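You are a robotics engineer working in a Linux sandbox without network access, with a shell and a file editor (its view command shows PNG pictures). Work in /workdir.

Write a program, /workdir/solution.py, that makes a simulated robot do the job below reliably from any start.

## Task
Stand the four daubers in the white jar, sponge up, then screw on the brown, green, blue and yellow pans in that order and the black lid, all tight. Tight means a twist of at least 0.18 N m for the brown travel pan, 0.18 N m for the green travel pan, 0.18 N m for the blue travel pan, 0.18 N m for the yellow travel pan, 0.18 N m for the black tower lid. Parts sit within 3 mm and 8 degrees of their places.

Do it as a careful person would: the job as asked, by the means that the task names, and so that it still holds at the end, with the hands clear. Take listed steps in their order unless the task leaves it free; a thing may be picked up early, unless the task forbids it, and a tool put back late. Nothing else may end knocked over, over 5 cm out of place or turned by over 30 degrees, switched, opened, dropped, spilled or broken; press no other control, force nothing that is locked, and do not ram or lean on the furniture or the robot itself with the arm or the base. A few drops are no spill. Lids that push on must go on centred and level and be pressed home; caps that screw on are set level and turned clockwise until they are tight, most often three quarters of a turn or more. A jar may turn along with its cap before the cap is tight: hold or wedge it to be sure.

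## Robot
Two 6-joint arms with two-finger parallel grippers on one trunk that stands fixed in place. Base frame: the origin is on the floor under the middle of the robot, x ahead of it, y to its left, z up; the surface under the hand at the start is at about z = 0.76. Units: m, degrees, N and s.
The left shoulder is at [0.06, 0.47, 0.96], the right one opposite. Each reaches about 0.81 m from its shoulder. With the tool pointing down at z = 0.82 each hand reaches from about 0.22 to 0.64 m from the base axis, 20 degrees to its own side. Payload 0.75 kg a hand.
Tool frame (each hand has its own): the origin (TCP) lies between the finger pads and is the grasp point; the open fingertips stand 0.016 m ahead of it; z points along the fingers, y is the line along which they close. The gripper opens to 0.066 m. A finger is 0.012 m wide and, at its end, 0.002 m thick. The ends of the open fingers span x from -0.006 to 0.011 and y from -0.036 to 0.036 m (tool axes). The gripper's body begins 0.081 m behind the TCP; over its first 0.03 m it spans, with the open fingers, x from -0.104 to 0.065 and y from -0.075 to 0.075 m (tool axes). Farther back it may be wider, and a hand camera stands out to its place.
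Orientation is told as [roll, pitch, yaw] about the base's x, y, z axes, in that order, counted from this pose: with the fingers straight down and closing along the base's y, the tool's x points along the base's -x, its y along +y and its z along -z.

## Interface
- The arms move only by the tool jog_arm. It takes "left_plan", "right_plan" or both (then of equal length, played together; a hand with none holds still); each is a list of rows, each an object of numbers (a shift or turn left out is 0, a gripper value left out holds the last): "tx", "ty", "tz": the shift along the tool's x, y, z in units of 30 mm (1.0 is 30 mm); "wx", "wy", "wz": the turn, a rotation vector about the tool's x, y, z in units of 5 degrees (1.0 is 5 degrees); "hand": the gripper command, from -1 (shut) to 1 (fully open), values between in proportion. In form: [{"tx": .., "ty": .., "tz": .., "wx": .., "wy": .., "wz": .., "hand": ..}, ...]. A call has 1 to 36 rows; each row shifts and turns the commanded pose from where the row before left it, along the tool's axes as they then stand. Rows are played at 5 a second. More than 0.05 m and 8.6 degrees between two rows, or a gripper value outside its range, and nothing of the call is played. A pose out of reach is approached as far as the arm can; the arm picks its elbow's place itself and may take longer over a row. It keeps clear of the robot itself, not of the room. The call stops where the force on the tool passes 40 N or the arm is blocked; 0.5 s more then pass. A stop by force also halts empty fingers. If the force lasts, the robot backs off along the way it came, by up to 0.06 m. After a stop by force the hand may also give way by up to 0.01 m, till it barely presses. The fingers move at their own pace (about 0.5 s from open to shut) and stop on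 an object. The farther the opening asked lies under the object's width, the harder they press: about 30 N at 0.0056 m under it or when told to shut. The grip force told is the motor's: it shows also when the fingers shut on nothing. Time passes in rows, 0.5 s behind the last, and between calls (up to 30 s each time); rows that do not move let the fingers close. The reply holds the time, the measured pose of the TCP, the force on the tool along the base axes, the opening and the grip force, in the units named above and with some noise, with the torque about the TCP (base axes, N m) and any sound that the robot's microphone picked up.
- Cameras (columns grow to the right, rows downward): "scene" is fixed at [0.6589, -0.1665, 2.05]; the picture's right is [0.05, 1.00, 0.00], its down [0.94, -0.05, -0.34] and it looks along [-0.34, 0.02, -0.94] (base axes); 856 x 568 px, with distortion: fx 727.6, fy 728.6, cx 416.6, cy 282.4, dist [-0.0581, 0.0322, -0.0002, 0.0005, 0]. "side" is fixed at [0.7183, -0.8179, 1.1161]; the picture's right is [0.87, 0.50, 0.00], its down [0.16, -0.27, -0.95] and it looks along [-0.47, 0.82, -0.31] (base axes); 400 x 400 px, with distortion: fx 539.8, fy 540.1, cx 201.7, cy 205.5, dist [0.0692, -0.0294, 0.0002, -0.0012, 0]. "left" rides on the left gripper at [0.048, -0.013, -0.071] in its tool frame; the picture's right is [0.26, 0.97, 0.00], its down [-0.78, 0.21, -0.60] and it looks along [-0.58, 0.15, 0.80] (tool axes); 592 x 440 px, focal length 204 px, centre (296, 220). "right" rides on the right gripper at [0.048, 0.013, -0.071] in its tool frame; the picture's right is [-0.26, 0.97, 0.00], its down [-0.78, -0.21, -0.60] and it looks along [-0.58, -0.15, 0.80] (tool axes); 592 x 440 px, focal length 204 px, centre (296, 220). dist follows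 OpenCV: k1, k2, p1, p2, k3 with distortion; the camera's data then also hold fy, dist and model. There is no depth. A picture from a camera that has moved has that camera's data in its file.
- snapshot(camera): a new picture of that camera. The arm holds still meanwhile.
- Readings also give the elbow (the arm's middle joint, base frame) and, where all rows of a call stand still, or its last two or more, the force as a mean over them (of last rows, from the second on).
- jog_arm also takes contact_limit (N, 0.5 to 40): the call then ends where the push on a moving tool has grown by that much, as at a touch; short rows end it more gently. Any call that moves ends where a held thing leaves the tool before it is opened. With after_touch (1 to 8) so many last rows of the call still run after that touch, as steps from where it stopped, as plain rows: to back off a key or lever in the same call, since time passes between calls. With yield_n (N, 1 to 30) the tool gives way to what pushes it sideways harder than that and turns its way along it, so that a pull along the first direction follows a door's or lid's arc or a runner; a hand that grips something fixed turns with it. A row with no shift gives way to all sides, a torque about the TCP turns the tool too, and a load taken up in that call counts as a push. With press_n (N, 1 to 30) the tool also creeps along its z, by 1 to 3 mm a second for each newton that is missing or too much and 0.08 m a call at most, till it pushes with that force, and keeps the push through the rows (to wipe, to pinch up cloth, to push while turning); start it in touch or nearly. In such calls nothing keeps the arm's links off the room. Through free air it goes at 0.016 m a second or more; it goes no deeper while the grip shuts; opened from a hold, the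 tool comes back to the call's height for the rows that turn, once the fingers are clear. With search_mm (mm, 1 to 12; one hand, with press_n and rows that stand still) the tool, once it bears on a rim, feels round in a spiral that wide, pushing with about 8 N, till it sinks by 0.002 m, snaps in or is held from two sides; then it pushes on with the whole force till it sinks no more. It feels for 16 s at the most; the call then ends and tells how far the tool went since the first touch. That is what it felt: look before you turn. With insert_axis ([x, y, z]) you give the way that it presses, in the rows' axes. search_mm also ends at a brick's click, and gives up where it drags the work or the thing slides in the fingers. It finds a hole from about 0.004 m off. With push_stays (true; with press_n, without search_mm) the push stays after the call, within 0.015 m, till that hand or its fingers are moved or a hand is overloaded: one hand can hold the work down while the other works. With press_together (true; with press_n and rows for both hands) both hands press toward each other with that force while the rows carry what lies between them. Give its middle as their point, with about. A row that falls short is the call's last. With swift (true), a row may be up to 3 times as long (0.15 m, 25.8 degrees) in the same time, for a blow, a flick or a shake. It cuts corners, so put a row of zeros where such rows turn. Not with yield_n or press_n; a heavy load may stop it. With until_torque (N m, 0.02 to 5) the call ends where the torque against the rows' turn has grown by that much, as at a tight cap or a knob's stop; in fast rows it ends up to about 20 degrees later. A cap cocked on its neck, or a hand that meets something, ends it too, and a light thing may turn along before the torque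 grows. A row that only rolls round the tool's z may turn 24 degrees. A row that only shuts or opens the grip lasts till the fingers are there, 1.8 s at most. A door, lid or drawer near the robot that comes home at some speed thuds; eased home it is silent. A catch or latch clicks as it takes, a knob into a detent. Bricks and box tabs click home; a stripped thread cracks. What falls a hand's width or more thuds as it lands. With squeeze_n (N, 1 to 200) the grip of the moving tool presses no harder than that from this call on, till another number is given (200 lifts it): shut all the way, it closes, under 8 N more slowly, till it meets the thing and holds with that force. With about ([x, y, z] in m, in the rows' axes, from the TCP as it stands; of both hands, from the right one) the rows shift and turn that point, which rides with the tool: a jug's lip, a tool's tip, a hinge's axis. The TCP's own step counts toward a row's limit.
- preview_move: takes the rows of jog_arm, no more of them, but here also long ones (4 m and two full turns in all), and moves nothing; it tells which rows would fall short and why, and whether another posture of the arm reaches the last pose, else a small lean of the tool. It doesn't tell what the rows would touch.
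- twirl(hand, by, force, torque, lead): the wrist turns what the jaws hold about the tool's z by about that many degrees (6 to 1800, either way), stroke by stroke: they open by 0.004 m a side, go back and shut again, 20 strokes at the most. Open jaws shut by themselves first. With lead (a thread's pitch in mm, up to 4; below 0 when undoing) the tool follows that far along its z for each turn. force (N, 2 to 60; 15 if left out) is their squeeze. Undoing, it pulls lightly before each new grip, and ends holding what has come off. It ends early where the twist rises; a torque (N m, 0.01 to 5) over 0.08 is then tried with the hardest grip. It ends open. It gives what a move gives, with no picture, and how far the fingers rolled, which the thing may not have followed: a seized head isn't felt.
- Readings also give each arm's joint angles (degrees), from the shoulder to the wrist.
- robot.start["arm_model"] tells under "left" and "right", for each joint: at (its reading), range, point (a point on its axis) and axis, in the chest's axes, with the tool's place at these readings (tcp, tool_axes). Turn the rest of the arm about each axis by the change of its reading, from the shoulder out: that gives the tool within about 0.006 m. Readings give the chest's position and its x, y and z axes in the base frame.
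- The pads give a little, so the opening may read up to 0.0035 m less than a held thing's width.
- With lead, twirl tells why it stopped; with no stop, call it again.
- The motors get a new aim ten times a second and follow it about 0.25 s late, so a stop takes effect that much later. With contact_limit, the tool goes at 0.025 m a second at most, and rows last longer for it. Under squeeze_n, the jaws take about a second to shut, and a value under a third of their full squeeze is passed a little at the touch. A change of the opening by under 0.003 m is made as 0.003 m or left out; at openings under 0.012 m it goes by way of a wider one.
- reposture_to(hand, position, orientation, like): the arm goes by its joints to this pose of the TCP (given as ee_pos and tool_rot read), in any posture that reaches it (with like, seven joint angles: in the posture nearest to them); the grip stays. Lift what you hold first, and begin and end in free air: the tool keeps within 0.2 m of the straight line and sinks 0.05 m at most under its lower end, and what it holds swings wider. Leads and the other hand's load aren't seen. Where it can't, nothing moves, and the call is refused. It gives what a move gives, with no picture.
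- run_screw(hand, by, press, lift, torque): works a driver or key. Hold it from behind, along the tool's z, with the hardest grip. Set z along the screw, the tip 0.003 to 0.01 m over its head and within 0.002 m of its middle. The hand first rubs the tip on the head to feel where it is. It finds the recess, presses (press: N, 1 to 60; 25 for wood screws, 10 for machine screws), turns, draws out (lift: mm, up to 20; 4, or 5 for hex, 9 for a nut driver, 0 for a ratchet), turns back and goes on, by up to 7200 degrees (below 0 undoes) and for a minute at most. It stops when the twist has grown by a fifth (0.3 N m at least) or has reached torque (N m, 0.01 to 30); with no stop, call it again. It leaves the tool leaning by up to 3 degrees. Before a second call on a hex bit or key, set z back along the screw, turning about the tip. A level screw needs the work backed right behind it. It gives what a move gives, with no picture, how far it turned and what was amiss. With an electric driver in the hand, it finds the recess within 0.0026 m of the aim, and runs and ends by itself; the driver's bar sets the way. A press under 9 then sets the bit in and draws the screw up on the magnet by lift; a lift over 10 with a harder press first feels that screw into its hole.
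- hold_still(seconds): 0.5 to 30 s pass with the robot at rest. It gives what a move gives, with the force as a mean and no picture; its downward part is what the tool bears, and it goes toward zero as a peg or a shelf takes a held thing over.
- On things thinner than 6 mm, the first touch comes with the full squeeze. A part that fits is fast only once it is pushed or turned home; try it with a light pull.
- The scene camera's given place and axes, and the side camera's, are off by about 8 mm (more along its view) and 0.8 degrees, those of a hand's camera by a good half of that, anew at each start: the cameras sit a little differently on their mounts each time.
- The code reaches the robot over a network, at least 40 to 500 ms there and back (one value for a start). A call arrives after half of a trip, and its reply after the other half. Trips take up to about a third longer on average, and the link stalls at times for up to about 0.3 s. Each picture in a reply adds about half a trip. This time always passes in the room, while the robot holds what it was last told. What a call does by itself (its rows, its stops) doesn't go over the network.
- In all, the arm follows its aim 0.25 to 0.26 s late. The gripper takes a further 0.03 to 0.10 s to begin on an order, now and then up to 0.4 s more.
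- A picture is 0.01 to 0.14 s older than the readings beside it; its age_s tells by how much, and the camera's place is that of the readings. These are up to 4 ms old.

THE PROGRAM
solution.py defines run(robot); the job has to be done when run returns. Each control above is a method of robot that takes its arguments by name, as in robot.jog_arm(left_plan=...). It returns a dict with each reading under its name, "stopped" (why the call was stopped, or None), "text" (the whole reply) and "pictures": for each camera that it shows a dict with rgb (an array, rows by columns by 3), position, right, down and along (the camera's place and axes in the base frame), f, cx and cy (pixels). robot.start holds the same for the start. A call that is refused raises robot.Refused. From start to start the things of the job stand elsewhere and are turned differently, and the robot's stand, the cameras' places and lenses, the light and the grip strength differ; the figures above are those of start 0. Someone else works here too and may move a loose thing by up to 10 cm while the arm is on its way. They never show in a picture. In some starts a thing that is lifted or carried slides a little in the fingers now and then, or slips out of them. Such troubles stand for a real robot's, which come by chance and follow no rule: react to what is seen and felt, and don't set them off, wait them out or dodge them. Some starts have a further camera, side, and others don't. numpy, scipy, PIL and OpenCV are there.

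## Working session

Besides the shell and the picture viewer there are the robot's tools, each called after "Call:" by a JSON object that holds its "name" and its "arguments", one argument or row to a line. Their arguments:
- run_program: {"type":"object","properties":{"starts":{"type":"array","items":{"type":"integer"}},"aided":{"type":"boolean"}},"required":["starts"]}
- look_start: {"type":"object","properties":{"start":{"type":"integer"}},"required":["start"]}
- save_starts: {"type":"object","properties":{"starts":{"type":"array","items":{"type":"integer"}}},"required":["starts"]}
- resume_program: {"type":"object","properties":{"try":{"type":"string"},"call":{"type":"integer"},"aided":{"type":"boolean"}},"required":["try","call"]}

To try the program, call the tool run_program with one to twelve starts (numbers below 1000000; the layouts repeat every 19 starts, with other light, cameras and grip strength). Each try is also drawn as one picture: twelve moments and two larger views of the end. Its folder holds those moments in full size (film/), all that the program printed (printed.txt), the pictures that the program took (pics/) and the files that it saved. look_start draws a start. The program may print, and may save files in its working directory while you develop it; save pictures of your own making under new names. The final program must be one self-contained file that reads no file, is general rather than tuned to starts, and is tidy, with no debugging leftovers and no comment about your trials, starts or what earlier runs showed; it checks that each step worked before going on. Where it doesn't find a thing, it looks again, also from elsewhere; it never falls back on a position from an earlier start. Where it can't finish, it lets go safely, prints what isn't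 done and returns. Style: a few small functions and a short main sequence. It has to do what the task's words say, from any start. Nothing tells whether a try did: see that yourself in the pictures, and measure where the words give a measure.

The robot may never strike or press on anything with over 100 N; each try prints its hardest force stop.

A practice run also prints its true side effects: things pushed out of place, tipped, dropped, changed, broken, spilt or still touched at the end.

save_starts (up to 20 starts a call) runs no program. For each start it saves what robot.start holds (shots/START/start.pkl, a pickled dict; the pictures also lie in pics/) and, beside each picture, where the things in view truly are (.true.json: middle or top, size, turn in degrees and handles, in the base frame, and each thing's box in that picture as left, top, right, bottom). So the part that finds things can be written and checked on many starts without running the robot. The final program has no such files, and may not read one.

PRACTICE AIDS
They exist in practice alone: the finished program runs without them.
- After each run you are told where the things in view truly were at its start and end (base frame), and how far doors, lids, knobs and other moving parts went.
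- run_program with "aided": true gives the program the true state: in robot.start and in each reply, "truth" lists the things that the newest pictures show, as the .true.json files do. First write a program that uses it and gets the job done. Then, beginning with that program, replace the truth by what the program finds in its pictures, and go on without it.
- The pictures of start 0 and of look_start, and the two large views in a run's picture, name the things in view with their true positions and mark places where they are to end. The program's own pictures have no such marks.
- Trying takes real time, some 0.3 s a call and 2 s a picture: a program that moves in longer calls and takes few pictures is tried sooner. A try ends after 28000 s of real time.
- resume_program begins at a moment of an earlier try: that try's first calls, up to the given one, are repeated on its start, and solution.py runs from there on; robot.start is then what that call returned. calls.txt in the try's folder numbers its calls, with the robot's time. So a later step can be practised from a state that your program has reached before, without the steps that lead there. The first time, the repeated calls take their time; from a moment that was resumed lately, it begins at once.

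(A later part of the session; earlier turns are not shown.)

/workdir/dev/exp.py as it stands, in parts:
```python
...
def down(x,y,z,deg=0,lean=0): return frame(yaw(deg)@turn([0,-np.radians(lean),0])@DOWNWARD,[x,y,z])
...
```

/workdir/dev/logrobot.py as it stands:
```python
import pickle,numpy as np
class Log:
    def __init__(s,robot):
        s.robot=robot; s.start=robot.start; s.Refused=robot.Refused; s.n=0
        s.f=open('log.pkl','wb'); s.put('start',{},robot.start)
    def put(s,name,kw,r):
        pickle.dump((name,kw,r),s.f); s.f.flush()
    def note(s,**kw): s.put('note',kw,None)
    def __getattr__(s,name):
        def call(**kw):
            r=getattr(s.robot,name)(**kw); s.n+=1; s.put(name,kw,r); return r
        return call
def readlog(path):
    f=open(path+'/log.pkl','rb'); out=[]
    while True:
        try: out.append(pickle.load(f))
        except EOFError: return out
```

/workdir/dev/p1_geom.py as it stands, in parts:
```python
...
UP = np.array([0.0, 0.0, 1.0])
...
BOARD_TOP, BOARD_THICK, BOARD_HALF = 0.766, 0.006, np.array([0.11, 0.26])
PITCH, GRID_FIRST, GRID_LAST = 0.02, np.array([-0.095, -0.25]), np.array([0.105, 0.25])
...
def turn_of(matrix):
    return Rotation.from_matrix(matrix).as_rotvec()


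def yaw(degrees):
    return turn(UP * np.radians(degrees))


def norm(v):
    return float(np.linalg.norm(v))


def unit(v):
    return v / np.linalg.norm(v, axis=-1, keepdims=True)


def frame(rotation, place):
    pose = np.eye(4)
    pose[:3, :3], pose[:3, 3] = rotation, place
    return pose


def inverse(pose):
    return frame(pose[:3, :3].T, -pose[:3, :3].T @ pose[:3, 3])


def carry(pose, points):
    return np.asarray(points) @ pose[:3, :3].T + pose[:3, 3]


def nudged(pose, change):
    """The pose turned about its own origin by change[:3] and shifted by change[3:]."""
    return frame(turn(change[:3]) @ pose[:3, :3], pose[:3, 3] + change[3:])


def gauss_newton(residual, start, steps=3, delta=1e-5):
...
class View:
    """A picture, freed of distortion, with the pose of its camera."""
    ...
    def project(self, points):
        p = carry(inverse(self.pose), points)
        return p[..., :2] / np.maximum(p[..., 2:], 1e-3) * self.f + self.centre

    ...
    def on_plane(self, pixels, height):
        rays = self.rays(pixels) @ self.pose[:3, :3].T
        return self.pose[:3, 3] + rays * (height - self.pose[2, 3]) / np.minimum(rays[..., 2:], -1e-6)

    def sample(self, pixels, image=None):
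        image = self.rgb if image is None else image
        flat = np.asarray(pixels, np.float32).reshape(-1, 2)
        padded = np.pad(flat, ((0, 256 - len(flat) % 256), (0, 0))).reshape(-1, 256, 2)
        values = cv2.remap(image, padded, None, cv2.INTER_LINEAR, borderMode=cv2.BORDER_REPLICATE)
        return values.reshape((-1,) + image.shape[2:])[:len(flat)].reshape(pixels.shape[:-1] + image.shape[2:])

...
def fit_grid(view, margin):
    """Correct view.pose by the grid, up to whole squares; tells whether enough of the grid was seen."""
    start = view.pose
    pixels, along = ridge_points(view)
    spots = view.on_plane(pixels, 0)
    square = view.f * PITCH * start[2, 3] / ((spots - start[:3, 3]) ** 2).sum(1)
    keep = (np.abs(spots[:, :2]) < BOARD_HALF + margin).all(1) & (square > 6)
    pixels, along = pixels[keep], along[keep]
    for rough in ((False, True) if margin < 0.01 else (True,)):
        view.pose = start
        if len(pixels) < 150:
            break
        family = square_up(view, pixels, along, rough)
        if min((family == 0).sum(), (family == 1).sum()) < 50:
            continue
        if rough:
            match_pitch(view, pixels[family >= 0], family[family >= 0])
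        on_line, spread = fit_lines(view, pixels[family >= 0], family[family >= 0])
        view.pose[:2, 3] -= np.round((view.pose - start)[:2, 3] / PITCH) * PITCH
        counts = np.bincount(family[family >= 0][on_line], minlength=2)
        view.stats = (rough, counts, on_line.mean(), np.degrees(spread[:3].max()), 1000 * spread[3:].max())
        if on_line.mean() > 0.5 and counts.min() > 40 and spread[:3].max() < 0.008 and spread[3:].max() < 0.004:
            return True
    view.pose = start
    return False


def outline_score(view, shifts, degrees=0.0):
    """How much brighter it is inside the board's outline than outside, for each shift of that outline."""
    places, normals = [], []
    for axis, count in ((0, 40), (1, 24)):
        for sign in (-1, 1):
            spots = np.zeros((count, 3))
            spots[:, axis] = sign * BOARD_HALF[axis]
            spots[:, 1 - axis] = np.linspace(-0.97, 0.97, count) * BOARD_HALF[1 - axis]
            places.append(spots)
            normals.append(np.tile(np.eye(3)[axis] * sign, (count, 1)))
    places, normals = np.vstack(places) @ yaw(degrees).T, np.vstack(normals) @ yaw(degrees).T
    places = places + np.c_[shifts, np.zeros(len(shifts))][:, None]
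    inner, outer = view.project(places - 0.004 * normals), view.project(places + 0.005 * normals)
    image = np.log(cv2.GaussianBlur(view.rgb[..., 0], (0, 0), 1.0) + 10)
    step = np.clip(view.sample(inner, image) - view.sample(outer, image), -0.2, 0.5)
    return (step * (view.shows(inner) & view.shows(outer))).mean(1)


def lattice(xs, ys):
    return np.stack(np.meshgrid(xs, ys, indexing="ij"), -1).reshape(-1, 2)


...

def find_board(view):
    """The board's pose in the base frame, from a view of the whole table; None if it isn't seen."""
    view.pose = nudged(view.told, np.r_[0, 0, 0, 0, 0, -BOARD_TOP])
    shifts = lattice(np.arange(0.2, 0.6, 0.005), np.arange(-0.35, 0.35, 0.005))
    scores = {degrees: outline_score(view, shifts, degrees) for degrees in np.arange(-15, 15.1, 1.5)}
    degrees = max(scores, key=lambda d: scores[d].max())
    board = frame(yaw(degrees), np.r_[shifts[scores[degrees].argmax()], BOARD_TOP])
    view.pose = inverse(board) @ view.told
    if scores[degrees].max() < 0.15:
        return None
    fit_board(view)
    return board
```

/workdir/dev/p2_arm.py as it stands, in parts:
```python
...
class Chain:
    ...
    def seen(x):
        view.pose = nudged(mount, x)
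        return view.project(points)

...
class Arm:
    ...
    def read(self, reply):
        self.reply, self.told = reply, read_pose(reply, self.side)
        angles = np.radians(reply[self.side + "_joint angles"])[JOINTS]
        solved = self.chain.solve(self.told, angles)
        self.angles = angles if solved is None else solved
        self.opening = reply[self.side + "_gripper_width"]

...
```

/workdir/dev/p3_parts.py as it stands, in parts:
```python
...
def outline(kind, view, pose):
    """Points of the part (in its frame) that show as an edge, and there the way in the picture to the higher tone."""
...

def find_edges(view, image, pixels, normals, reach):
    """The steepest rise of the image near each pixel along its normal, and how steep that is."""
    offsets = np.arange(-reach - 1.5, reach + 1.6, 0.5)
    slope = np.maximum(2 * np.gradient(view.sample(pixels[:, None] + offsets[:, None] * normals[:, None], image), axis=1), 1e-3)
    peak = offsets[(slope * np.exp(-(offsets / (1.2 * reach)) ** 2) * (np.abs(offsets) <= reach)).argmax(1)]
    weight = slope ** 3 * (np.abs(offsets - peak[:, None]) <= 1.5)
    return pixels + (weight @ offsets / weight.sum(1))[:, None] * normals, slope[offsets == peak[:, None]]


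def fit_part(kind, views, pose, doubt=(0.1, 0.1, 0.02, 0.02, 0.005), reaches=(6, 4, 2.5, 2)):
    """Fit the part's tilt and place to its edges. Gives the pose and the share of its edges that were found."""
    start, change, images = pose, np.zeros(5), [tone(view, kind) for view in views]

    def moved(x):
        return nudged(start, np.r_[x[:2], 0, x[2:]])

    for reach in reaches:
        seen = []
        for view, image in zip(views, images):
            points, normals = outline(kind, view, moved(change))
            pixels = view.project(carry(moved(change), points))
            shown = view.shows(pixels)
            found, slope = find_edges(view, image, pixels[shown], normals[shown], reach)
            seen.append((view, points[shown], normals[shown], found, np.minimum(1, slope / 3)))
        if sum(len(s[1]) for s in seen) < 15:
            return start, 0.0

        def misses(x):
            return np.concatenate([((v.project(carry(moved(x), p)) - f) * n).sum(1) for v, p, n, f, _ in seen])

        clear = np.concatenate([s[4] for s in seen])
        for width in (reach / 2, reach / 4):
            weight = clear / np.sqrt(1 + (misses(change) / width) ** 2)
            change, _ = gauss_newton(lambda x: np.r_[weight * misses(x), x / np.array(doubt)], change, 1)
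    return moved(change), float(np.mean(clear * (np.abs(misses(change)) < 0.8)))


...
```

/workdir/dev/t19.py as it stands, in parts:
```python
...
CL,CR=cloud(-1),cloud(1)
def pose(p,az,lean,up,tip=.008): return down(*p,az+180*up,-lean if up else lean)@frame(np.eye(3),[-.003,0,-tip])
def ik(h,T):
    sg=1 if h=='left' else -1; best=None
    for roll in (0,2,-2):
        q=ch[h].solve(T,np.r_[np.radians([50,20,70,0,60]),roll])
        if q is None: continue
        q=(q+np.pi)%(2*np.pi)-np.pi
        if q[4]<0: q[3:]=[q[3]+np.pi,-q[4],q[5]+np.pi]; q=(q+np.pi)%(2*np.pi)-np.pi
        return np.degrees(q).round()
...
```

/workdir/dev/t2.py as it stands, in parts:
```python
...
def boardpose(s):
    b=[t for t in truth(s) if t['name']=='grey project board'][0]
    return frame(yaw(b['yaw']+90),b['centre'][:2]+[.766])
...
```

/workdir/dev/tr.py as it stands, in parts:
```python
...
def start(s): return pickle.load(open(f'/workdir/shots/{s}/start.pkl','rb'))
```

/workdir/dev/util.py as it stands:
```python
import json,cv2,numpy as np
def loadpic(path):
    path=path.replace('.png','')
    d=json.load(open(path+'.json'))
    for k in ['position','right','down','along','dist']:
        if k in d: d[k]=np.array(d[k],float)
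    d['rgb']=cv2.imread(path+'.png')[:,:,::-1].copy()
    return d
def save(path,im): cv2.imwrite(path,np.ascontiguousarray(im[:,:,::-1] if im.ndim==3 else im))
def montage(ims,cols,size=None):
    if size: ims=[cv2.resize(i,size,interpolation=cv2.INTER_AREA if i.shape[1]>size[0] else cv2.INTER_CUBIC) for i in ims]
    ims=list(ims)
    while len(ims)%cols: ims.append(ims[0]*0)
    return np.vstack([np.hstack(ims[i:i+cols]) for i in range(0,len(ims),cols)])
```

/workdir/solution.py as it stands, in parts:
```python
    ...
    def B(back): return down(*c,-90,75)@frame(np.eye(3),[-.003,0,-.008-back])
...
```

Call:
{"name": "run_program", "arguments": {
  "starts": [1],
  "aided": true
}}

```text
start 1: the program ran to its end; ended at 191 s after 145 calls; force stops 0; side effects: tower brown is still touched; picture: runs/016_start1/film.png
truly, at the start (base frame, m): white dauber jar middle [0.393, -0.112, 0.783], turned 97.0 degrees; dauber middle [0.454, -0.057, 0.78], turned 176.0 degrees; dauber middle [0.425, -0.22, 0.78], turned 116.0 degrees; dauber middle [0.329, 0.005, 0.78], turned -98.0 degrees; dauber middle [0.524, -0.056, 0.774], turned -7.0 degrees; brown travel pan middle [0.302, -0.242, 0.775], turned -2.0 degrees; green travel pan middle [0.355, 0.13, 0.775], turned -60.0 degrees; blue travel pan middle [0.485, -0.145, 0.775], turned 173.0 degrees; yellow travel pan middle [0.469, 0.013, 0.775], turned 14.0 degrees; black tower lid middle [0.421, -0.302, 0.773], turned 116.0 degrees; grey project board middle [0.386, -0.09, 0.763], turned -91.0 degrees
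truly, at the end (base frame, m): white dauber jar middle [0.413, -0.138, 0.834], turned 138.0 degrees; dauber middle [0.454, -0.057, 0.78], turned 176.0 degrees; dauber middle [0.425, -0.22, 0.78], turned 116.0 degrees; dauber middle [0.329, 0.005, 0.78], turned -98.0 degrees; dauber middle [0.524, -0.056, 0.774], turned -7.0 degrees; brown travel pan middle [0.412, -0.137, 0.855], turned -76.0 degrees; green travel pan middle [0.355, 0.13, 0.775], turned -60.0 degrees; blue travel pan middle [0.485, -0.145, 0.775], turned 173.0 degrees; yellow travel pan middle [0.469, 0.013, 0.775], turned 14.0 degrees; black tower lid middle [0.421, -0.302, 0.773], turned 116.0 degrees; grey project board middle [0.386, -0.09, 0.763], turned -91.0 degrees; fine red paintbrush middle [0.624, -0.041, 0.768], turned -33.0 degrees; glass craft mat middle [0.74, -0.033, 0.762], turned -90.0 degrees; landscape card middle [0.748, -0.088, 0.767], turned -136.0 degrees; red rubber stamp strip middle [0.727, -0.294, 0.762], turned -99.0 degrees; cloud stencil pack middle [0.722, -0.274, 0.764], turned -81.0 degrees
-29.8  74. ] top 3.0 2 [ 11.5 -28.8  96. ]
Mz 0.39 -0.31 yaw 42.2 [-5.7, -75.5, -81.8] None []      rel 214.0 low -148.0 2 [ 11.5 -29.8  74. ] top -2.0 2 [ 11.5 -28.8  95. ]
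Mz 0.89 -0.72 yaw 38.1 [-5.9, -75.5, -81.7] None []      rel 216.0 low -149.0 2 [ 10.5 -29.8  74. ] top -5.0 2 [ 11.5 -28.8  95. ]
Mz 0.83 -0.73 yaw 33.0 [-6.0, -75.5, -81.6] None []      rel 216.0 low -151.0 3 [ 10.5 -28.8  74. ] top -7.0 3 [ 11.5 -27.8  95. ]
Mz 0.64 -0.52 yaw 27.8 [-6.1, -75.5, -81.5] None []      rel 216.0 low -151.0 3 [ 10.5 -28.8  73. ] top -7.0 3 [ 11.5 -27.8  95. ]
Mz 1.17 -1.15 yaw 24.0 [-8.0, -75.6, -79.8] None []      rel 216.0 low -151.0 3 [ 10.5 -28.8  73. ] top -7.0 3 [ 10.5 -27.8  95. ]
Mz 0.41 -0.45 yaw 17.0 [-8.6, -75.6, -78.9] None []      rel 216.0 low -158.0 3 [ 11.6 -31.8  73. ] top -14.0 3 [ 12.5 -30.8  95. ]
Mz 0.61 -0.53 yaw 12.3 [-8.4, -75.5, -79.0] None []      rel 217.0 low -162.0 3 [ 12.6 -32.8  73. ] top -19.0 3 [ 13.6 -31.8  95. ]
Mz 0.2 -0.21 yaw 6.2 [-8.4, -75.4, -78.6] None []      rel 217.0 low -168.0 3 [ 14.6 -34.8  73. ] top -25.0 3 [ 15.6 -34.7  94. ]
Mz 0.38 -0.2 yaw 1.2 [-8.3, -75.3, -78.5] None []      rel 217.0 low -173.0 3 [ 16.6 -36.7  72. ] top -30.0 3 [ 17.6 -35.7  94. ]
Mz 0.05 0.01 yaw -5.0 [-8.5, -75.2, -77.9] None []      rel 217.0 low -179.0 3 [ 21.7 -41.6  71. ] top -36.0 3 [ 22.7 -41.6  93. ]
Mz -0.1 0.14 yaw -10.4 [-8.8, -75.4, -77.6] None []      rel 215.0 low 174.0 3 [ 21.8 -43.6  71. ] top -41.0 3 [ 22.7 -42.6  93. ]
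Mz -0.01 -0.02 yaw -15.4 [-8.8, -74.8, -77.7] stopped in row 3 (left hand): the held thing left the tool; the commanded pose is now the measured one []      rel 215.0 low 168.0 4 [ 27.8 -47.5  70. ] top -47.0 4 [ 26.8 -46.5  92. ]
Mz 0.06 0.02 yaw -20.1 [-8.7, -75.1, -77.7] None []      rel 214.0 low 163.0 4 [ 27.8 -47.5  70. ] top -51.0 4 [ 27.8 -46.5  91. ]
Mz 0.08 0.05 yaw -25.2 [-8.7, -75.1, -77.6] None []      rel 214.0 low 158.0 4 [ 27.8 -47.5  70. ] top -56.0 4 [ 26.8 -45.5  91. ]
Mz 0.05 0.05 yaw -30.1 [-8.7, -75.1, -77.6] None []      rel 214.0 low 153.0 4 [ 26.8 -47.5  70. ] top -61.0 4 [ 26.8 -45.5  91. ]
Mz 0.03 0.05 yaw -35.4 [-8.7, -75.1, -77.6] None []      rel 215.0 low 148.0 4 [ 27.8 -47.5  70. ] top -67.0 4 [ 26.8 -45.5  91. ]
Mz 0.02 0.01 yaw -40.2 [-8.7, -75.1, -77.6] None []      rel 214.0 low 143.0 4 [ 27.8 -47.5  69. ] top -71.0 4 [ 26.8 -46.5  90. ]
Mz 0.0 0.02 yaw -45.3 [-8.7, -75.1, -77.6] None []      rel 214.0 low 138.0 4 [ 27.8 -47.5  68. ] top -76.0 4 [ 26.8 -46.5  89. ]
```

```bash
cd /workdir; cut -c1-210 runs/016_start1/printed.txt | sed -n 12,66p
```

```text
found brown [ -81.7 -153.2    0.3] tilt [-0.8 -0.1] 1.0
  move [ 0.2 -0.3 -0.7]
  move [1.6 0.9 1.8]
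  move [-0.6 -0.3 -0.4]
    z 21.9 xy [ -79.  -150.8] rot [2.3, -0.1, 39.9] F [-1.1, -0.7, 0.9] M [-0.04, 0.05, 0.04] w 0.066 0.0 
  hand 0.0525 29.7
  move [-1.9 -0.5 -0.1]
look held  [ 0.1 -0.3  0.2] [ 0.   0.1 -0. ]
held [ 3.   0.  22.3] tilt [ 0.5 -0. ] 0.8969072103500366
  move [ 2.4 -0.1 -0.6]
look jar held  [ 0.1 -0.2 -0.4] [-0.  -0.1  0.2]
jar [  7.1 -22.2   0.1] tilt [ 0.3 -0.1] 0.9756146669387817
  move [ 0.  -0.6  0.5]
look above  [ 0.4 -0.4 -0.5] [ 0.1 -0.1 -0.1]
  move [ 1.  -1.2  0.2]
  move [ 1.5  0.4 -0.3]
[  5.6 -22.6  37.3] tilt [0.1 0.1]
   press z 52.8 xy [  4.7 -22.2] rot [-3.2, -0.8, -166.2] F [-0.6, -0.2, 10.4] M [-0.35, 0.09, -0.02] w 0.0525 30.2 
[  7.9 -21.2  30.5] tilt [-0.3 -0.2]
      rel 306.0 low 97.0 0 [  7.4 -21.9  17. ] top 151.0 0 [  7.4 -21.9  41. ]
   turn z 52.5 xy [  6.7 -20.8] rot [-1.3, -3.0, 134.3] F [-2.9, -4.1, 9.6] M [-0.22, 0.0, 0.11] w 0.0525 30.0 
      rel 1.0 low 92.0 1 [  9.4 -22.8  17. ] top 91.0 1 [  8.4 -22.9  41. ]
   turn z 52.3 xy [  9.5 -19.6] rot [2.0, -2.6, 74.1] F [-0.2, -0.8, 8.3] M [-0.27, 0.18, 0.12] w 0.0525 30.0 
      rel 59.0 low 90.0 1 [  9.4 -22.8  17. ] top 31.0 1 [  8.4 -22.9  40. ]
   turn z 51.1 xy [ 12.4 -21.7] rot [3.2, 0.4, 14.3] F [-0.2, -1.0, 10.4] M [-0.27, 0.13, 0.12] w 0.0525 30.3 
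      rel 117.0 low 88.0 0 [  9.4 -22.8  17. ] top -29.0 0 [  9.4 -22.8  39. ]
   turn z 51.2 xy [ 12.4 -25. ] rot [1.2, 2.9, -45.5] F [2.2, 0.6, 8.5] M [-0.21, 0.02, 0.1] w 0.0525 30.0 
      rel 175.0 low 86.0 1 [  9.4 -22.8  17. ] top -89.0 1 [  9.4 -22.8  39. ]
   turn z 50.7 xy [ 11.1 -28.1] rot [-2.2, 2.3, -106.3] F [1.4, -0.8, 6.9] M [-0.08, 0.07, 0.13] w 0.0525 30.2 
      rel 193.0 low 44.0 0 [ 11.4 -24.8  17. ] top -149.0 1 [ 11.4 -24.8  39. ]
  move [3.5 0.3 9. ]
   lift z 71.7 xy [  7.7 -28.3] rot [-2.8, 1.6, -106.1] F [-0.1, -0.8, -4.3] M [0.0, -0.06, 0.02] w 0.0525 30.3 
      rel 193.0 low 44.0 1 [  8.5 -25.9  38. ] top -149.0 1 [  8.4 -24.9  60. ]
  move [ 2.9 -2.2 -0.3] [ 0.3 -0.6 -0.4]
look up  [-0.2 -0.4  0.1] [0.2 0.1 0. ]
      rel 193.0 low -144.0 0 [  6.4 -21.9  74. ] top 23.0 0 [  6.4 -21.9  96. ]
[ 0.  -0.   0.1]
  move [-2.1 -4.4  6.1]
[  42.2   45.    92.2  115.1   50.6 -138.2]
  move [0.6 0.6 2.5]
    z 143.3 xy [ 6.1 71.5] rot [-11.0, -75.5, -77.6] F [4.9, -4.0, -3.6] M [-0.03, 0.07, -0.05] w 0.066 0.0 
look far  [ 1.6 -1.4 -0.4] [ 0.3  1.2 -0.6]
  move [-0.7  1.3 -3.3] [2.5 0.8 1.5] [ 0.4 -0.8  2.3] [-1.  -0.1  0.1]
    z 88.0 xy [ 7.6 43.3] rot [-5.1, -76.4, -81.9] F [-0.1, -1.1, -3.0] M [-0.06, 0.01, -0.04] w 0.066 0.0 
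look near  [-0.8  1.4  0.2] [-0.3 -0.2  0.3]
  move [-1.1 -1.6  0.6] [-1.5 -0.9  0.7]
    z 71.9 xy [  8.2 -14. ] rot [-6.4, -75.7, -81.2] F [-5.0, 7.1, 1.1] M [-0.68, -0.57, 0.35] w 0.066 0.1 
look at  [ 1.  -0.1  0.4] [ 0.   0.1 -0.1]
  hand 0.0526 30.4
    z 71.1 xy [ 12.1 -12.9] rot [-3.3, -75.4, -84.0] F [-3.0, 4.8, 0.6] M [-0.41, -0.95, 0.65] w 0.0526 30.4 
    z 107.8 xy [  7.8 -19. ] rot [3.3, -1.1, 66.6] F [-2.4, -0.7, -0.9] M [-0.02, 0.04, -0.05] w 0.0525 30.0 
calls 79
Mz 0.2 -0.06 yaw 61.2 [-3.4, -75.4, -83.9] None []      rel 195.0 low -148.0 1 [ 12.5 -29.8  74. ] top 17.0 1 [ 12.5 -28.8  96. ]
Mz 0.18 -0.13 yaw 56.3 [-3.8, -75.5, -83.6] None []      rel 199.0 low -148.0 2 [ 11.5 -29.8  74. ] top 13.0 2 [ 12.5 -28.8  96. ]
Mz 0.31 -0.21 yaw 51.7 [-4.4, -75.5, -82.9] None []      rel 204.0 low -148.0 2 [ 11.5 -29.8  74. ] top 8.0 2 [ 12.5 -28.8  96. ]
```

View /workdir/runs/016_start1/film.png

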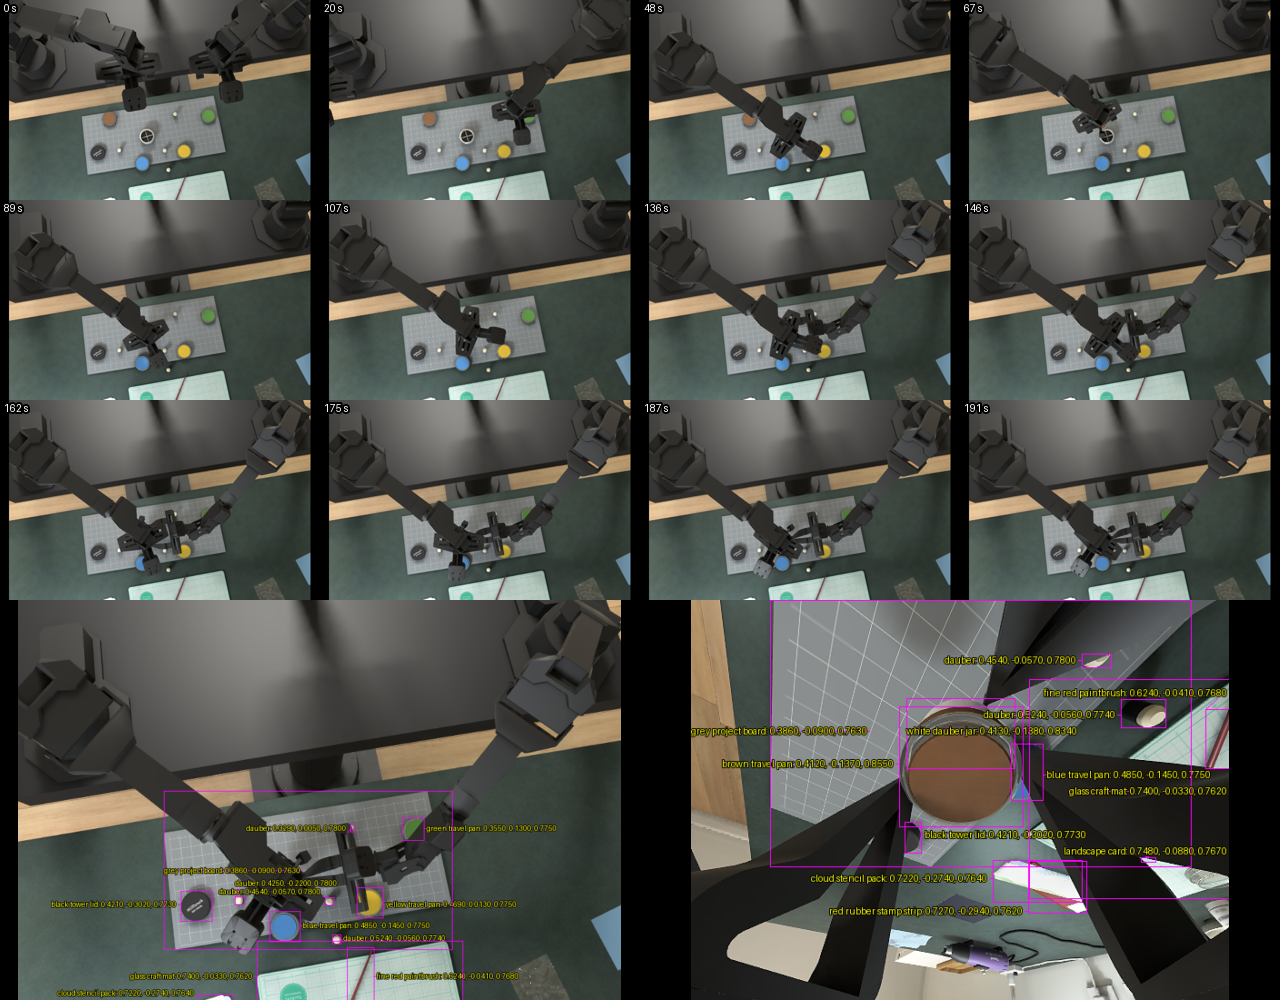

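Call:
{"name": "save_starts", "arguments": {
  "starts": [100,101,102,103,104,105,106,107,108,109,110,111,112,113,114,115,116,117,118,119]
}}

```text
shots/100: start.pkl, pics/000_scene.true.json, pics/000_right.true.json, pics/000_left.true.json, pics/000_side.true.json
shots/101: start.pkl, pics/000_scene.true.json, pics/000_right.true.json, pics/000_left.true.json, pics/000_side.true.json
shots/102: start.pkl, pics/000_scene.true.json, pics/000_right.true.json, pics/000_left.true.json, pics/000_side.true.json
shots/103: start.pkl, pics/000_scene.true.json, pics/000_right.true.json, pics/000_left.true.json, pics/000_side.true.json
shots/104: start.pkl, pics/000_scene.true.json, pics/000_right.true.json, pics/000_left.true.json, pics/000_side.true.json
shots/105: start.pkl, pics/000_scene.true.json, pics/000_right.true.json, pics/000_left.true.json, pics/000_side.true.json
shots/106: start.pkl, pics/000_scene.true.json, pics/000_right.true.json, pics/000_left.true.json, pics/000_side.true.json
shots/107: start.pkl, pics/000_scene.true.json, pics/000_right.true.json, pics/000_left.true.json, pics/000_side.true.json
shots/108: start.pkl, pics/000_scene.true.json, pics/000_right.true.json, pics/000_left.true.json, pics/000_side.true.json
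shots/109: start.pkl, pics/000_scene.true.json, pics/000_right.true.json, pics/000_left.true.json, pics/000_side.true.json
shots/110: start.pkl, pics/000_scene.true.json, pics/000_right.true.json, pics/000_left.true.json, pics/000_side.true.json
shots/111: start.pkl, pics/000_scene.true.json, pics/000_right.true.json, pics/000_left.true.json, pics/000_side.true.json
shots/112: start.pkl, pics/000_scene.true.json, pics/000_right.true.json, pics/000_left.true.json, pics/000_side.true.json
shots/113: start.pkl, pics/000_scene.true.json, pics/000_right.true.json, pics/000_left.true.json, pics/000_side.true.json
shots/114: start.pkl, pics/000_scene.true.json, pics/000_right.true.json, pics/000_left.true.json, pics/000_side.true.json
shots/115: start.pkl, pics/000_scene.true.json, pics/000_right.true.json, pics/000_left.true.json, pics/000_side.true.json
shots/116: start.pkl, pics/000_scene.true.json, pics/000_right.true.json, pics/000_left.true.json, pics/000_side.true.json
shots/117: start.pkl, pics/000_scene.true.json, pics/000_right.true.json, pics/000_left.true.json, pics/000_side.true.json
shots/118: start.pkl, pics/000_scene.true.json, pics/000_right.true.json, pics/000_left.true.json, pics/000_side.true.json
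shots/119: start.pkl, pics/000_scene.true.json, pics/000_right.true.json, pics/000_left.true.json, pics/000_side.true.json
```

```bash
cd /workdir/dev; cat > t20.py <<'E'
from t19 import *
for p in (5,10,15,20):
  out=[]
  for yawA in range(30,-211,-15):
    A=carry(down(0,0,.015+.0215,yawA)@frame(np.eye(3),[-.003,0,0]),CR); B=carry(pose([0,0,0],-90,90-p,0,tip=0.002),CL)
    out.append(cKDTree(A).query(B)[0].min()*1e3)
  print(p,np.round(out),'low',B[:,2].min()*1e3)
for site in [(.30,-.05),(.33,-.2),(.36,-.05),(.40,-.15),(.45,-.1),(.45,-.2)]:
    print(site,np.hypot(site[0]-.06,site[1]+.47).round(2),[ik('left',pose([*site,.845],az,78,0,0)) for az in (-60,-75,-90)])
E
python3 t20.py; python3 - <<'E'
import sys; sys.path.insert(0,'/workdir/dev')
from exp import *; from tr import *; import t2
for s in (0,1,2):
    v=View(start(s)['pictures']['scene']); b=find_board(v); B=t2.boardpose(s) 
    print(s,(b-B)[:3,3]*1e3,((B@v.pose)-v.told)[:3,3]*1e3,getattr(v,'margin',None),v.stats)
E
```

```text
[[-175.0, 175.0], [-104.0, 70.0], [2.0, 178.0], [-175.0, 175.0], [-105.00000000000001, 126.0], [-175.0, 175.0]]
5 [11. 10. 14. 10. 11. 23. 22. 22. 27. 29. 37. 23. 11. 10. 14. 10. 11.] low -56.18610374583812
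10 [ 3.  3.  5.  3.  3. 16. 12. 12. 17. 19. 28. 16.  3.  3.  5.  3.  3.] low -49.94459731607334
15 [ 2.  1.  4.  1.  2.  8.  3.  4.  6.  9. 18.  9.  2.  1.  4.  1.  2.] low -43.32298234336091
20 [ 2.  1.  3.  1.  2.  4.  2.  3.  3.  5. 14.  4.  2.  1.  3.  1.  2.] low -36.37165331588352
(0.3, -0.05) 0.48 [array([  68.,   40.,  112., -170.,   50.,  175.]), array([  60.,   40.,  111.,  161.,   50., -171.]), array([  54.,   42.,  106.,  134.,   53., -157.])]
(0.33, -0.2) 0.38 [array([  71.,   59.,   67., -155.,   26.,  159.]), array([  66.,   59.,   68.,  158.,   25., -162.]), array([  60.,   62.,   60.,  120.,   34., -131.])]
(0.36, -0.05) 0.52 [array([  60.,   42.,  106., -180.,   46.,  180.]), array([  53.,   43.,  103.,  150.,   47., -164.]), array([  47.,   46.,   96.,  123.,   53., -148.])]
(0.4, -0.15) 0.47 [array([  62.,   56.,   74., -176.,   28.,  177.]), array([  56.,   57.,   71.,  142.,   31., -150.]), array([  51.,   61.,   61.,  111.,   41., -127.])]
(0.45, -0.1) 0.54 [array([  54.,   53.,   79.,  168.,   31., -171.]), array([  48.,   55.,   75.,  132.,   36., -145.]), array([  44.,   61.,   63.,  106.,   47., -125.])]
(0.45, -0.2) 0.47 [array([  60.,   71.,   42.,  179.,   10., -179.]), array([  55.,   74.,   34.,  105.,   20., -111.]), None]
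0 [22.  9.  0.] [-10.9 -54.8  -6.3] (np.float32(0.42659247), np.float32(0.25408167)) (False, array([1210, 1404]), np.float64(0.8852014900101591), np.float64(0.16163886306760522), np.float64(3.6004598793249847))
1 [-1. -5.  0.] [-2.3  1.  -0.3] (np.float32(0.4637337), np.float32(0.26997304)) (False, array([2694, 2548]), np.float64(0.9271312345242306), np.float64(0.13307866204654803), np.float64(2.213623382421377))
2 [12.  3.  0.] [ 2.8 -5.2  2.9] (np.float32(0.43231332), np.float32(0.2663382)) (False, array([2420, 2323]), np.float64(0.9558645707376058), np.float64(0.08393752939228326), np.float64(1.3280885544105057))
```

```bash
cd /workdir/dev; python3 - <<'E'
from exp import *; from tr import *; import t2; from logrobot import readlog
L=readlog('../runs/015_start0')
r=[r for n,kw,r in L if n=='snapshot' and kw['camera']=='scene'][0]
v=View(r['pictures']['scene']); b=find_board(v); B=t2.boardpose(0)
print(((B@v.pose)-v.told)[:3,3]*1e3, np.degrees(turn_of((B@v.pose)[:3,:3]@v.told[:3,:3].T)),v.margin)
n=[kw for n,kw,r in L if n=='note' and kw['tag']=='scene'][0]; print(n['pose'][:3,3],v.pose[:3,3],n['other'][:3,3]*1e3)
rs=[r for n,kw,r in L if n=='jog_arm'][-6]; print(rs['left_ee_pos'],carry(inverse(B),rs['left_ee_pos'])*1e3)
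for t in r['truth'][:4]: print(t['name'],v.project(carry(inverse(B),t['centre'])),t.get('box'))
E
```

```text
[-38.4 -49.   -4.6] [0.1 0.2 0.7] (np.float32(0.4593755), np.float32(0.295012))
[ 0.3 -0.1  1.3] [ 0.3 -0.1  1.3] [  0.6 120.1  48.7]
[0.3513, -0.042, 0.8174] [  0.3 117.   51.4]
white dauber jar [482.9 361. ] None
dauber [410.6 341.3] None
dauber [563.  450.9] None
dauber [408.7 394.9] None
```

```bash
cd /workdir/dev; cat t2.py | head -12; python3 - <<'E'
from exp import *; from tr import *; import t2; from logrobot import readlog; from util import *
L=readlog('../runs/015_start0')
r=[r for n,kw,r in L if n=='snapshot' and kw['camera']=='scene'][0]
v=View(r['pictures']['scene']); b=find_board(v); B=t2.boardpose(0); print(B[:3,3]*1e3,b[:3,3]*1e3,v.told[:3,3]*1e3,v.pose[:3,3]*1e3)
im=cv2.resize(v.rgb.clip(0,255).astype(np.uint8),None,fx=2,fy=2)
for t in r['truth']:
    cv2.circle(im,tuple((2*v.project(carry(inverse(B),t['centre']))).round().astype(int)),4,(255,0,0),-1)
cv2.polylines(im,[(2*v.project(np.array([[.11,.26,0],[-.11,.26,0],[-.11,-.26,0],[.11,-.26,0]]))).round().astype(np.int32)],True,(0,255,0))
save('/tmp/a.png',im[500:1050,500:1400])
E
```

```text
from util import *; from tr import *; from p1_geom import *
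import time
def boardpose(s):
    b=[t for t in truth(s) if t['name']=='grey project board'][0]
    return frame(yaw(b['yaw']+90),b['centre'][:2]+[.766])
if __name__=='__main__':
  ims=[]
  for s in range(19):
    B=boardpose(s); d=start(s)
    for c in ['left','right']:
        v=View(d['pictures'][c]); v.pose=p0=inverse(B)@v.told
        t=time.time(); g=fit_grid(v)
[ 353. -159.  766.] [ 375. -150.  766.] [ 658.9 -166.5 2050. ] [ 266.5  -61.2 1279.4]
```

View /tmp/a.png

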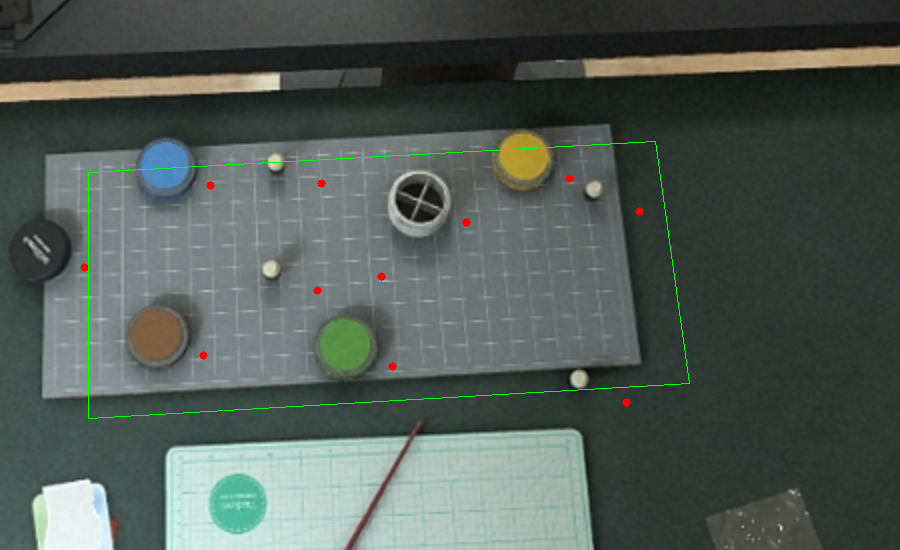

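```bash
cd /workdir/dev; python3 - <<'E'
s=open('p1_geom.py').read()
s=s.replace('''        view.pose[:2, 3] -= np.round((view.pose - start)[:2, 3] / PITCH) * PITCH
''','''        drift = np.median(view.on_plane(pixels, 0) - spots[keep], 0)[:2]
        view.pose[:2, 3] -= np.round(drift / PITCH) * PITCH
''')
a=s.index('def find_board(')
s=s[:a]+'''def find_board(view):
    """The board's pose in the base frame, from a view of the whole table; None if it isn't seen."""
    view.pose = nudged(view.told, np.r_[0, 0, 0, 0, 0, -BOARD_TOP])
    middle, degrees, scores = np.array([0.4, 0.0]), 0.0, {}
    for half, step, turns in (((0.2, 0.35), 0.006, np.arange(-14, 15, 2)), ((0.008, 0.008), 0.001, np.arange(-2, 2.1, 0.25))):
        shifts = middle + lattice(*(np.arange(-h, h + 1e-6, step) for h in half))
        scores = {d: outline_score(view, shifts, d, step) for d in degrees + turns}
        degrees = max(scores, key=lambda d: scores[d].max())
        middle = shifts[scores[degrees].argmax()]
    board = frame(yaw(degrees), np.r_[middle, BOARD_TOP])
    view.pose = inverse(board) @ view.told
    view.margin = scores[degrees].max()
    return board if scores[degrees].max() > 0.12 else None
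'''
s=s.replace('def outline_score(view, shifts, degrees=0.0):','def outline_score(view, shifts, degrees=0.0, step=0.006):')
s=s.replace('''    inner, outer = view.project(places - 0.004 * normals), view.project(places + 0.005 * normals)
''','''    inner, outer = (view.project(places + sign * (0.0015 + step / 2) * normals) for sign in (-1, 1))
''')
s=s.replace('''    step = np.clip(view.sample(inner, image) - view.sample(outer, image), -0.2, 0.5)
    return (step * (view''','''    rise = np.clip(view.sample(inner, image) - view.sample(outer, image), -0.2, 0.5)
    return (rise * (view''')
open('p1_geom.py','w').write(s)
E
cat > t21.py <<'E'
from exp import *; from tr import *; import t2,time
out={}
for s in list(range(19))+list(range(100,120)):
    d=start(s); v=View(d['pictures']['scene']); t=time.time(); b=find_board(v); B=t2.boardpose(s)
    e=[]
    for th in json.load(open(f'/workdir/shots/{s}/pics/000_scene.true.json'))['things']:
        if 'pan' in th['name'] and 'travel' in th['name']:
            k=th['name'].split()[0]; c=carry(inverse(B),th['centre'])
            p,q=fit_part(k,[v],frame(np.eye(3),c-UP*.0093),(.001,.001,.02,.02,.0001),(4,3,2))
            if q>.6: e.append(norm(p[:2,3]-c[:2])*1e3)
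    print(s,(b-B)[:2,3]*1e3,'%.2f'%v.margin,np.array(e),'%.1f'%(time.time()-t),end=' | ' if s%2==0 else '\n'); out[s]=v.pose
pickle.dump(out,open('/workdir/dev/scene_poses.pkl','wb'))
E
python3 t21.py
```

```text
0 [25.  9.] 0.42 [0.6 1.3 0.7 2.2] 1.6 | 1 [ 1. -3.] 0.46 [1.  1.8 1.2 1. ] 1.5
2 [11.  4.] 0.41 [0.5 1.3 1.  1.5] 1.4 | 3 [5. 8.] 0.31 [7.7 1.6 5.7 3.4] 1.5
4 [ 9. -9.] 0.37 [0.3 2.5] 1.5 | 5 [  7. -21.] 0.31 [2.4 1.4 1.2 1.6] 1.5
6 [-1. -3.] 0.40 [2.4 1.8 2.9 0.9] 1.5 | 7 [ -4. -23.] 0.37 [0.5 0.9 1.2 2. ] 1.5
8 [ 2. -7.] 0.42 [1.7 0.7 1.1 0.7] 1.5 | 9 [-8. 10.] 0.23 [14.2 12.4 14.7  2.5] 1.5
10 [10. -7.] 0.35 [3.7 0.8 4.1 1.4] 1.5 | 11 [ 4. 16.] 0.26 [2.1 6.4 1.8] 1.5
12 [8. 1.] 0.32 [1.2 0.4] 1.5 | 13 [20. -9.] 0.35 [1.2 4.2 1.3 2.1] 1.5
14 [18. 10.] 0.32 [6.9 1.9 4.6 2. ] 1.5 | 15 [-20. -18.] 0.37 [2.6 1.1 3.  1.3] 1.5
16 [-12.  -5.] 0.38 [2.1 1.1 1.3 3.1] 1.6 | 17 [-2. -9.] 0.36 [1.4 2.9 2.  1.5] 1.6
18 [  4. -12.] 0.33 [8.8 1.3 4.9] 1.6 | 100 [-6. 22.] 0.35 [3.6 1.3 3.1 0.2] 1.6 | 101 [  5. -20.] 0.28 [2.5 2.8 0.9 2.6] 1.5
102 [  6. -13.] 0.32 [4.9 4.8 6.5 1.9] 1.6 | 103 [-1. -2.] 0.34 [0.1 0.8 1.4] 1.6
104 [3. 7.] 0.42 [1.9 1.2 1.  0.8] 1.6 | 105 [13. 42.] 0.25 [] 1.6
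106 [-4.  6.] 0.40 [1.6 0.9 2.2 0.8] 1.6 | 107 [9. 4.] 0.33 [0.5 2.  2.8 1.6] 1.6
108 [-22.  -8.] 0.29 [4.6 7.3 3.5 6.3] 1.6 | 109 [  0. -12.] 0.27 [0.9 4.8 4.2] 1.6
110 [ 21. -17.] 0.35 [0.3 1.9 0.3 2.2] 1.6 | 111 [-5. -5.] 0.31 [2.9 1.2 3.2] 1.5
112 [ 0. -4.] 0.29 [7.6 2.1 6.7 4.5] 1.7 | 113 [-21.  -8.] 0.25 [2.2 8.6 2.9] 1.6
114 [  6. -13.] 0.37 [2.1 1.8 1.9 1.1] 1.6 | 115 [ -2. -17.] 0.32 [1.2 0.3 1.8] 1.6
116 [-4. 11.] 0.32 [7.4 0.9 7.  4.7] 1.6 | 117 [-5.  9.] 0.26 [5.1 2.6] 1.7
118 [0. 2.] 0.36 [1.1 1.1 0.9 2. ] 1.6 | 119 [ 8. -4.] 0.38 [1.2 0.7 1.3 1.1] 1.7
```

```bash
cd /workdir/dev; python3 - <<'E'
s=open('p1_geom.py').read()
a=s.index('def find_board(')
s=s[:a]+'''def find_board(view):
    """The board's pose in the base frame, from a view of the whole table; None if it isn't seen."""
    view.pose = nudged(view.told, np.r_[0, 0, 0, 0, 0, -BOARD_TOP])
    shifts = lattice(np.arange(0.2, 0.6, 0.006), np.arange(-0.35, 0.35, 0.006))
    scores = {degrees: outline_score(view, shifts, degrees) for degrees in np.arange(-14, 15, 2)}
    degrees = max(scores, key=lambda d: scores[d].max())
    board = frame(yaw(degrees), np.r_[shifts[scores[degrees].argmax()], BOARD_TOP])
    view.pose = inverse(board) @ view.told
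    view.margin = scores[degrees].max()
    if scores[degrees].max() < 0.12:
        return None
    fit_outline(view)
    return board


def find_edges(view, image, pixels, normals, reach):
    """The steepest rise of the image near each pixel along its normal, and how steep that is."""
    offsets = np.arange(-reach - 1.5, reach + 1.6, 0.5)
    values = view.sample(pixels[:, None] + offsets[:, None] * normals[:, None], image)
    slope = np.maximum(2 * np.gradient(values, axis=1), 1e-3)
    peak = offsets[(slope * np.exp(-(offsets / (1.2 * reach)) ** 2) * (np.abs(offsets) <= reach)).argmax(1)]
    weight = slope ** 3 * (np.abs(offsets - peak[:, None]) <= 1.5)
    return pixels + (weight @ offsets / weight.sum(1))[:, None] * normals, slope[offsets == peak[:, None]]


def fit_outline(view):
    """Correct a far camera's pose by the board's edges."""
    (places, outward), start, change = board_outline(), view.pose, np.zeros(6)
    image = cv2.GaussianBlur(view.rgb[..., 0], (0, 0), 1.2)
    normals = unit(view.project(places - 0.001 * outward) - view.project(places))

    def seen(x):
        view.pose = nudged(start, x)
        return view.project(places)

    for reach in (14, 10, 6, 3):
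        found, slope = find_edges(view, image, seen(change), normals, reach)
        for width in (reach / 2, reach / 4, reach / 8):
            weight = np.minimum(1, slope / 5) / np.sqrt(1 + (((seen(change) - found) * normals).sum(1) / width) ** 2)
            change, _ = gauss_newton(lambda x: np.r_[weight * ((seen(x) - found) * normals).sum(1), x / 0.01], change, 1)
    seen(change)
'''
a=s.index('def outline_score('); b=s.index('    places = places + np.c_[shifts')
s=s[:a]+'''def board_outline():
    """Points along the board's edge and the outward direction at each."""
    places, normals = [], []
    for axis, count in ((0, 40), (1, 24)):
        for sign in (-1, 1):
            spots = np.zeros((count, 3))
            spots[:, axis] = sign * BOARD_HALF[axis]
            spots[:, 1 - axis] = np.linspace(-0.97, 0.97, count) * BOARD_HALF[1 - axis]
            places.append(spots)
            normals.append(np.tile(np.eye(3)[axis] * sign, (count, 1)))
    return np.vstack(places), np.vstack(normals)


def outline_score(view, shifts, degrees=0.0):
    """How much brighter it is inside the board's outline than outside, for each shift of that outline."""
    places, normals = np.array(board_outline()) @ yaw(degrees).T
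'''+s[b:]
s=s.replace("sign * (0.0015 + step / 2) * normals","sign * 0.0045 * normals")
open('p1_geom.py','w').write(s)
s=open('p3_parts.py').read()
a=s.index('def find_edges('); b=s.index('def fit_part(')
open('p3_parts.py','w').write(s[:a]+s[b:])
E
python3 t21.py
```

```text
0 [27.  7.] 0.43 [0.5 0.9 0.7 1.4] 1.5 | 1 [ 0. -2.] 0.44 [0.9 2.  1.1 1.1] 1.5
2 [8. 3.] 0.42 [0.5 0.3 0.3 1.2] 1.4 | 3 [ 3. 13.] 0.34 [2.8 2.5 1.2 1. ] 1.5
4 [ 10. -11.] 0.39 [1.  1.8] 1.4 | 5 [  6. -21.] 0.37 [1.5 1.2 0.9 0.5] 1.5
6 [-2. -3.] 0.42 [2.6 1.5 1.8 0.8] 1.6 | 7 [ -2. -25.] 0.40 [1.  1.6 1.2 0.5] 1.5
8 [ 3. -6.] 0.46 [1.2 0.7 0.8 0.4] 1.5 | 9 [-8. 11.] 0.28 [1.2 0.7 0.2 0.1] 1.5
10 [11. -7.] 0.42 [2.1 0.1 1.6 1.4] 1.5 | 11 [ 2. 19.] 0.28 [1.6 1.1 0.8] 1.5
12 [7. 0.] 0.33 [0.1 0.6] 1.6 | 13 [19. -8.] 0.42 [0.5 1.5 1.5 0.6] 1.5
14 [17. 12.] 0.34 [0.3 0.3 0.6 0.8] 1.5 | 15 [-19. -15.] 0.40 [0.6 1.6 0.5 1.5] 1.5
16 [-14.  -8.] 0.41 [1.2 0.6 1.4 1.9] 1.5 | 17 [-3. -7.] 0.38 [1.2 2.2 1.5 1.3] 1.5
18 [  6. -17.] 0.38 [3.1 1.5 1. ] 1.6 | 100 [-6. 21.] 0.41 [1.8 0.7 0.7 0.4] 1.5 | 101 [  4. -21.] 0.33 [1.2 2.2 0.5 2.1] 1.6
102 [ 4. -7.] 0.35 [0.7 0.9 1.2 0.7] 1.6 | 103 [-3.  0.] 0.32 [0.9 1.3 0.1] 1.6
104 [4. 5.] 0.43 [0.9 0.6 0.  0.3] 1.6 | 105 [17. 41.] 0.26 [] 1.7
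106 [-4.  7.] 0.43 [1.4 0.5 2.2 0.9] 1.6 | 107 [7. 6.] 0.37 [0.5 0.3 1.  0.6] 1.7
108 [-23.  -2.] 0.33 [0.3 0.5 2.1 0.7] 1.6 | 109 [ -1. -12.] 0.30 [8.6 9. ] 1.6
110 [ 23. -15.] 0.40 [0.6 1.5 0.8 1.8] 1.6 | 111 [-8. -8.] 0.33 [1.  0.5 1.9] 1.6
112 [-3. -7.] 0.33 [1.6 2.2 1.1 2.2] 1.6 | 113 [-18. -11.] 0.25 [0.5 1.2 1.2] 1.7
114 [  3. -11.] 0.34 [0.5 0.5 0.6 1.1] 1.6 | 115 [  0. -14.] 0.33 [1.2 0.6 1.1] 1.5
116 [-4.  9.] 0.38 [0.4 0.5 0.1 1.5] 1.5 | 117 [-9.  7.] 0.24 [3.7 1.1] 1.5
118 [-2.  1.] 0.36 [1.1 1.4 0.8 2.2] 1.5 | 119 [ 6. -3.] 0.42 [1.4 0.9 1.1 0.1] 1.5
```

```bash
cd /workdir/dev; python3 - <<'E'
from exp import *; from tr import *; import t2; from util import *
ims=[]
for s in (105,109,117,113):
    v=View(start(s)['pictures']['scene']); b=find_board(v); B=t2.boardpose(s)
    im=v.rgb.clip(0,255).astype(np.uint8).copy()
    cv2.polylines(im,[(v.project(np.array([[.11,.26,0],[-.11,.26,0],[-.11,-.26,0],[.11,-.26,0]]))).round().astype(np.int32)],True,(255,0,0))
    c=v.project(np.zeros(3)); ims.append(cv2.getRectSubPix(im,(440,280),tuple(c)))
save('/tmp/a.png',montage(ims,2,(660,420)))
E
```

```text
(no output)
```

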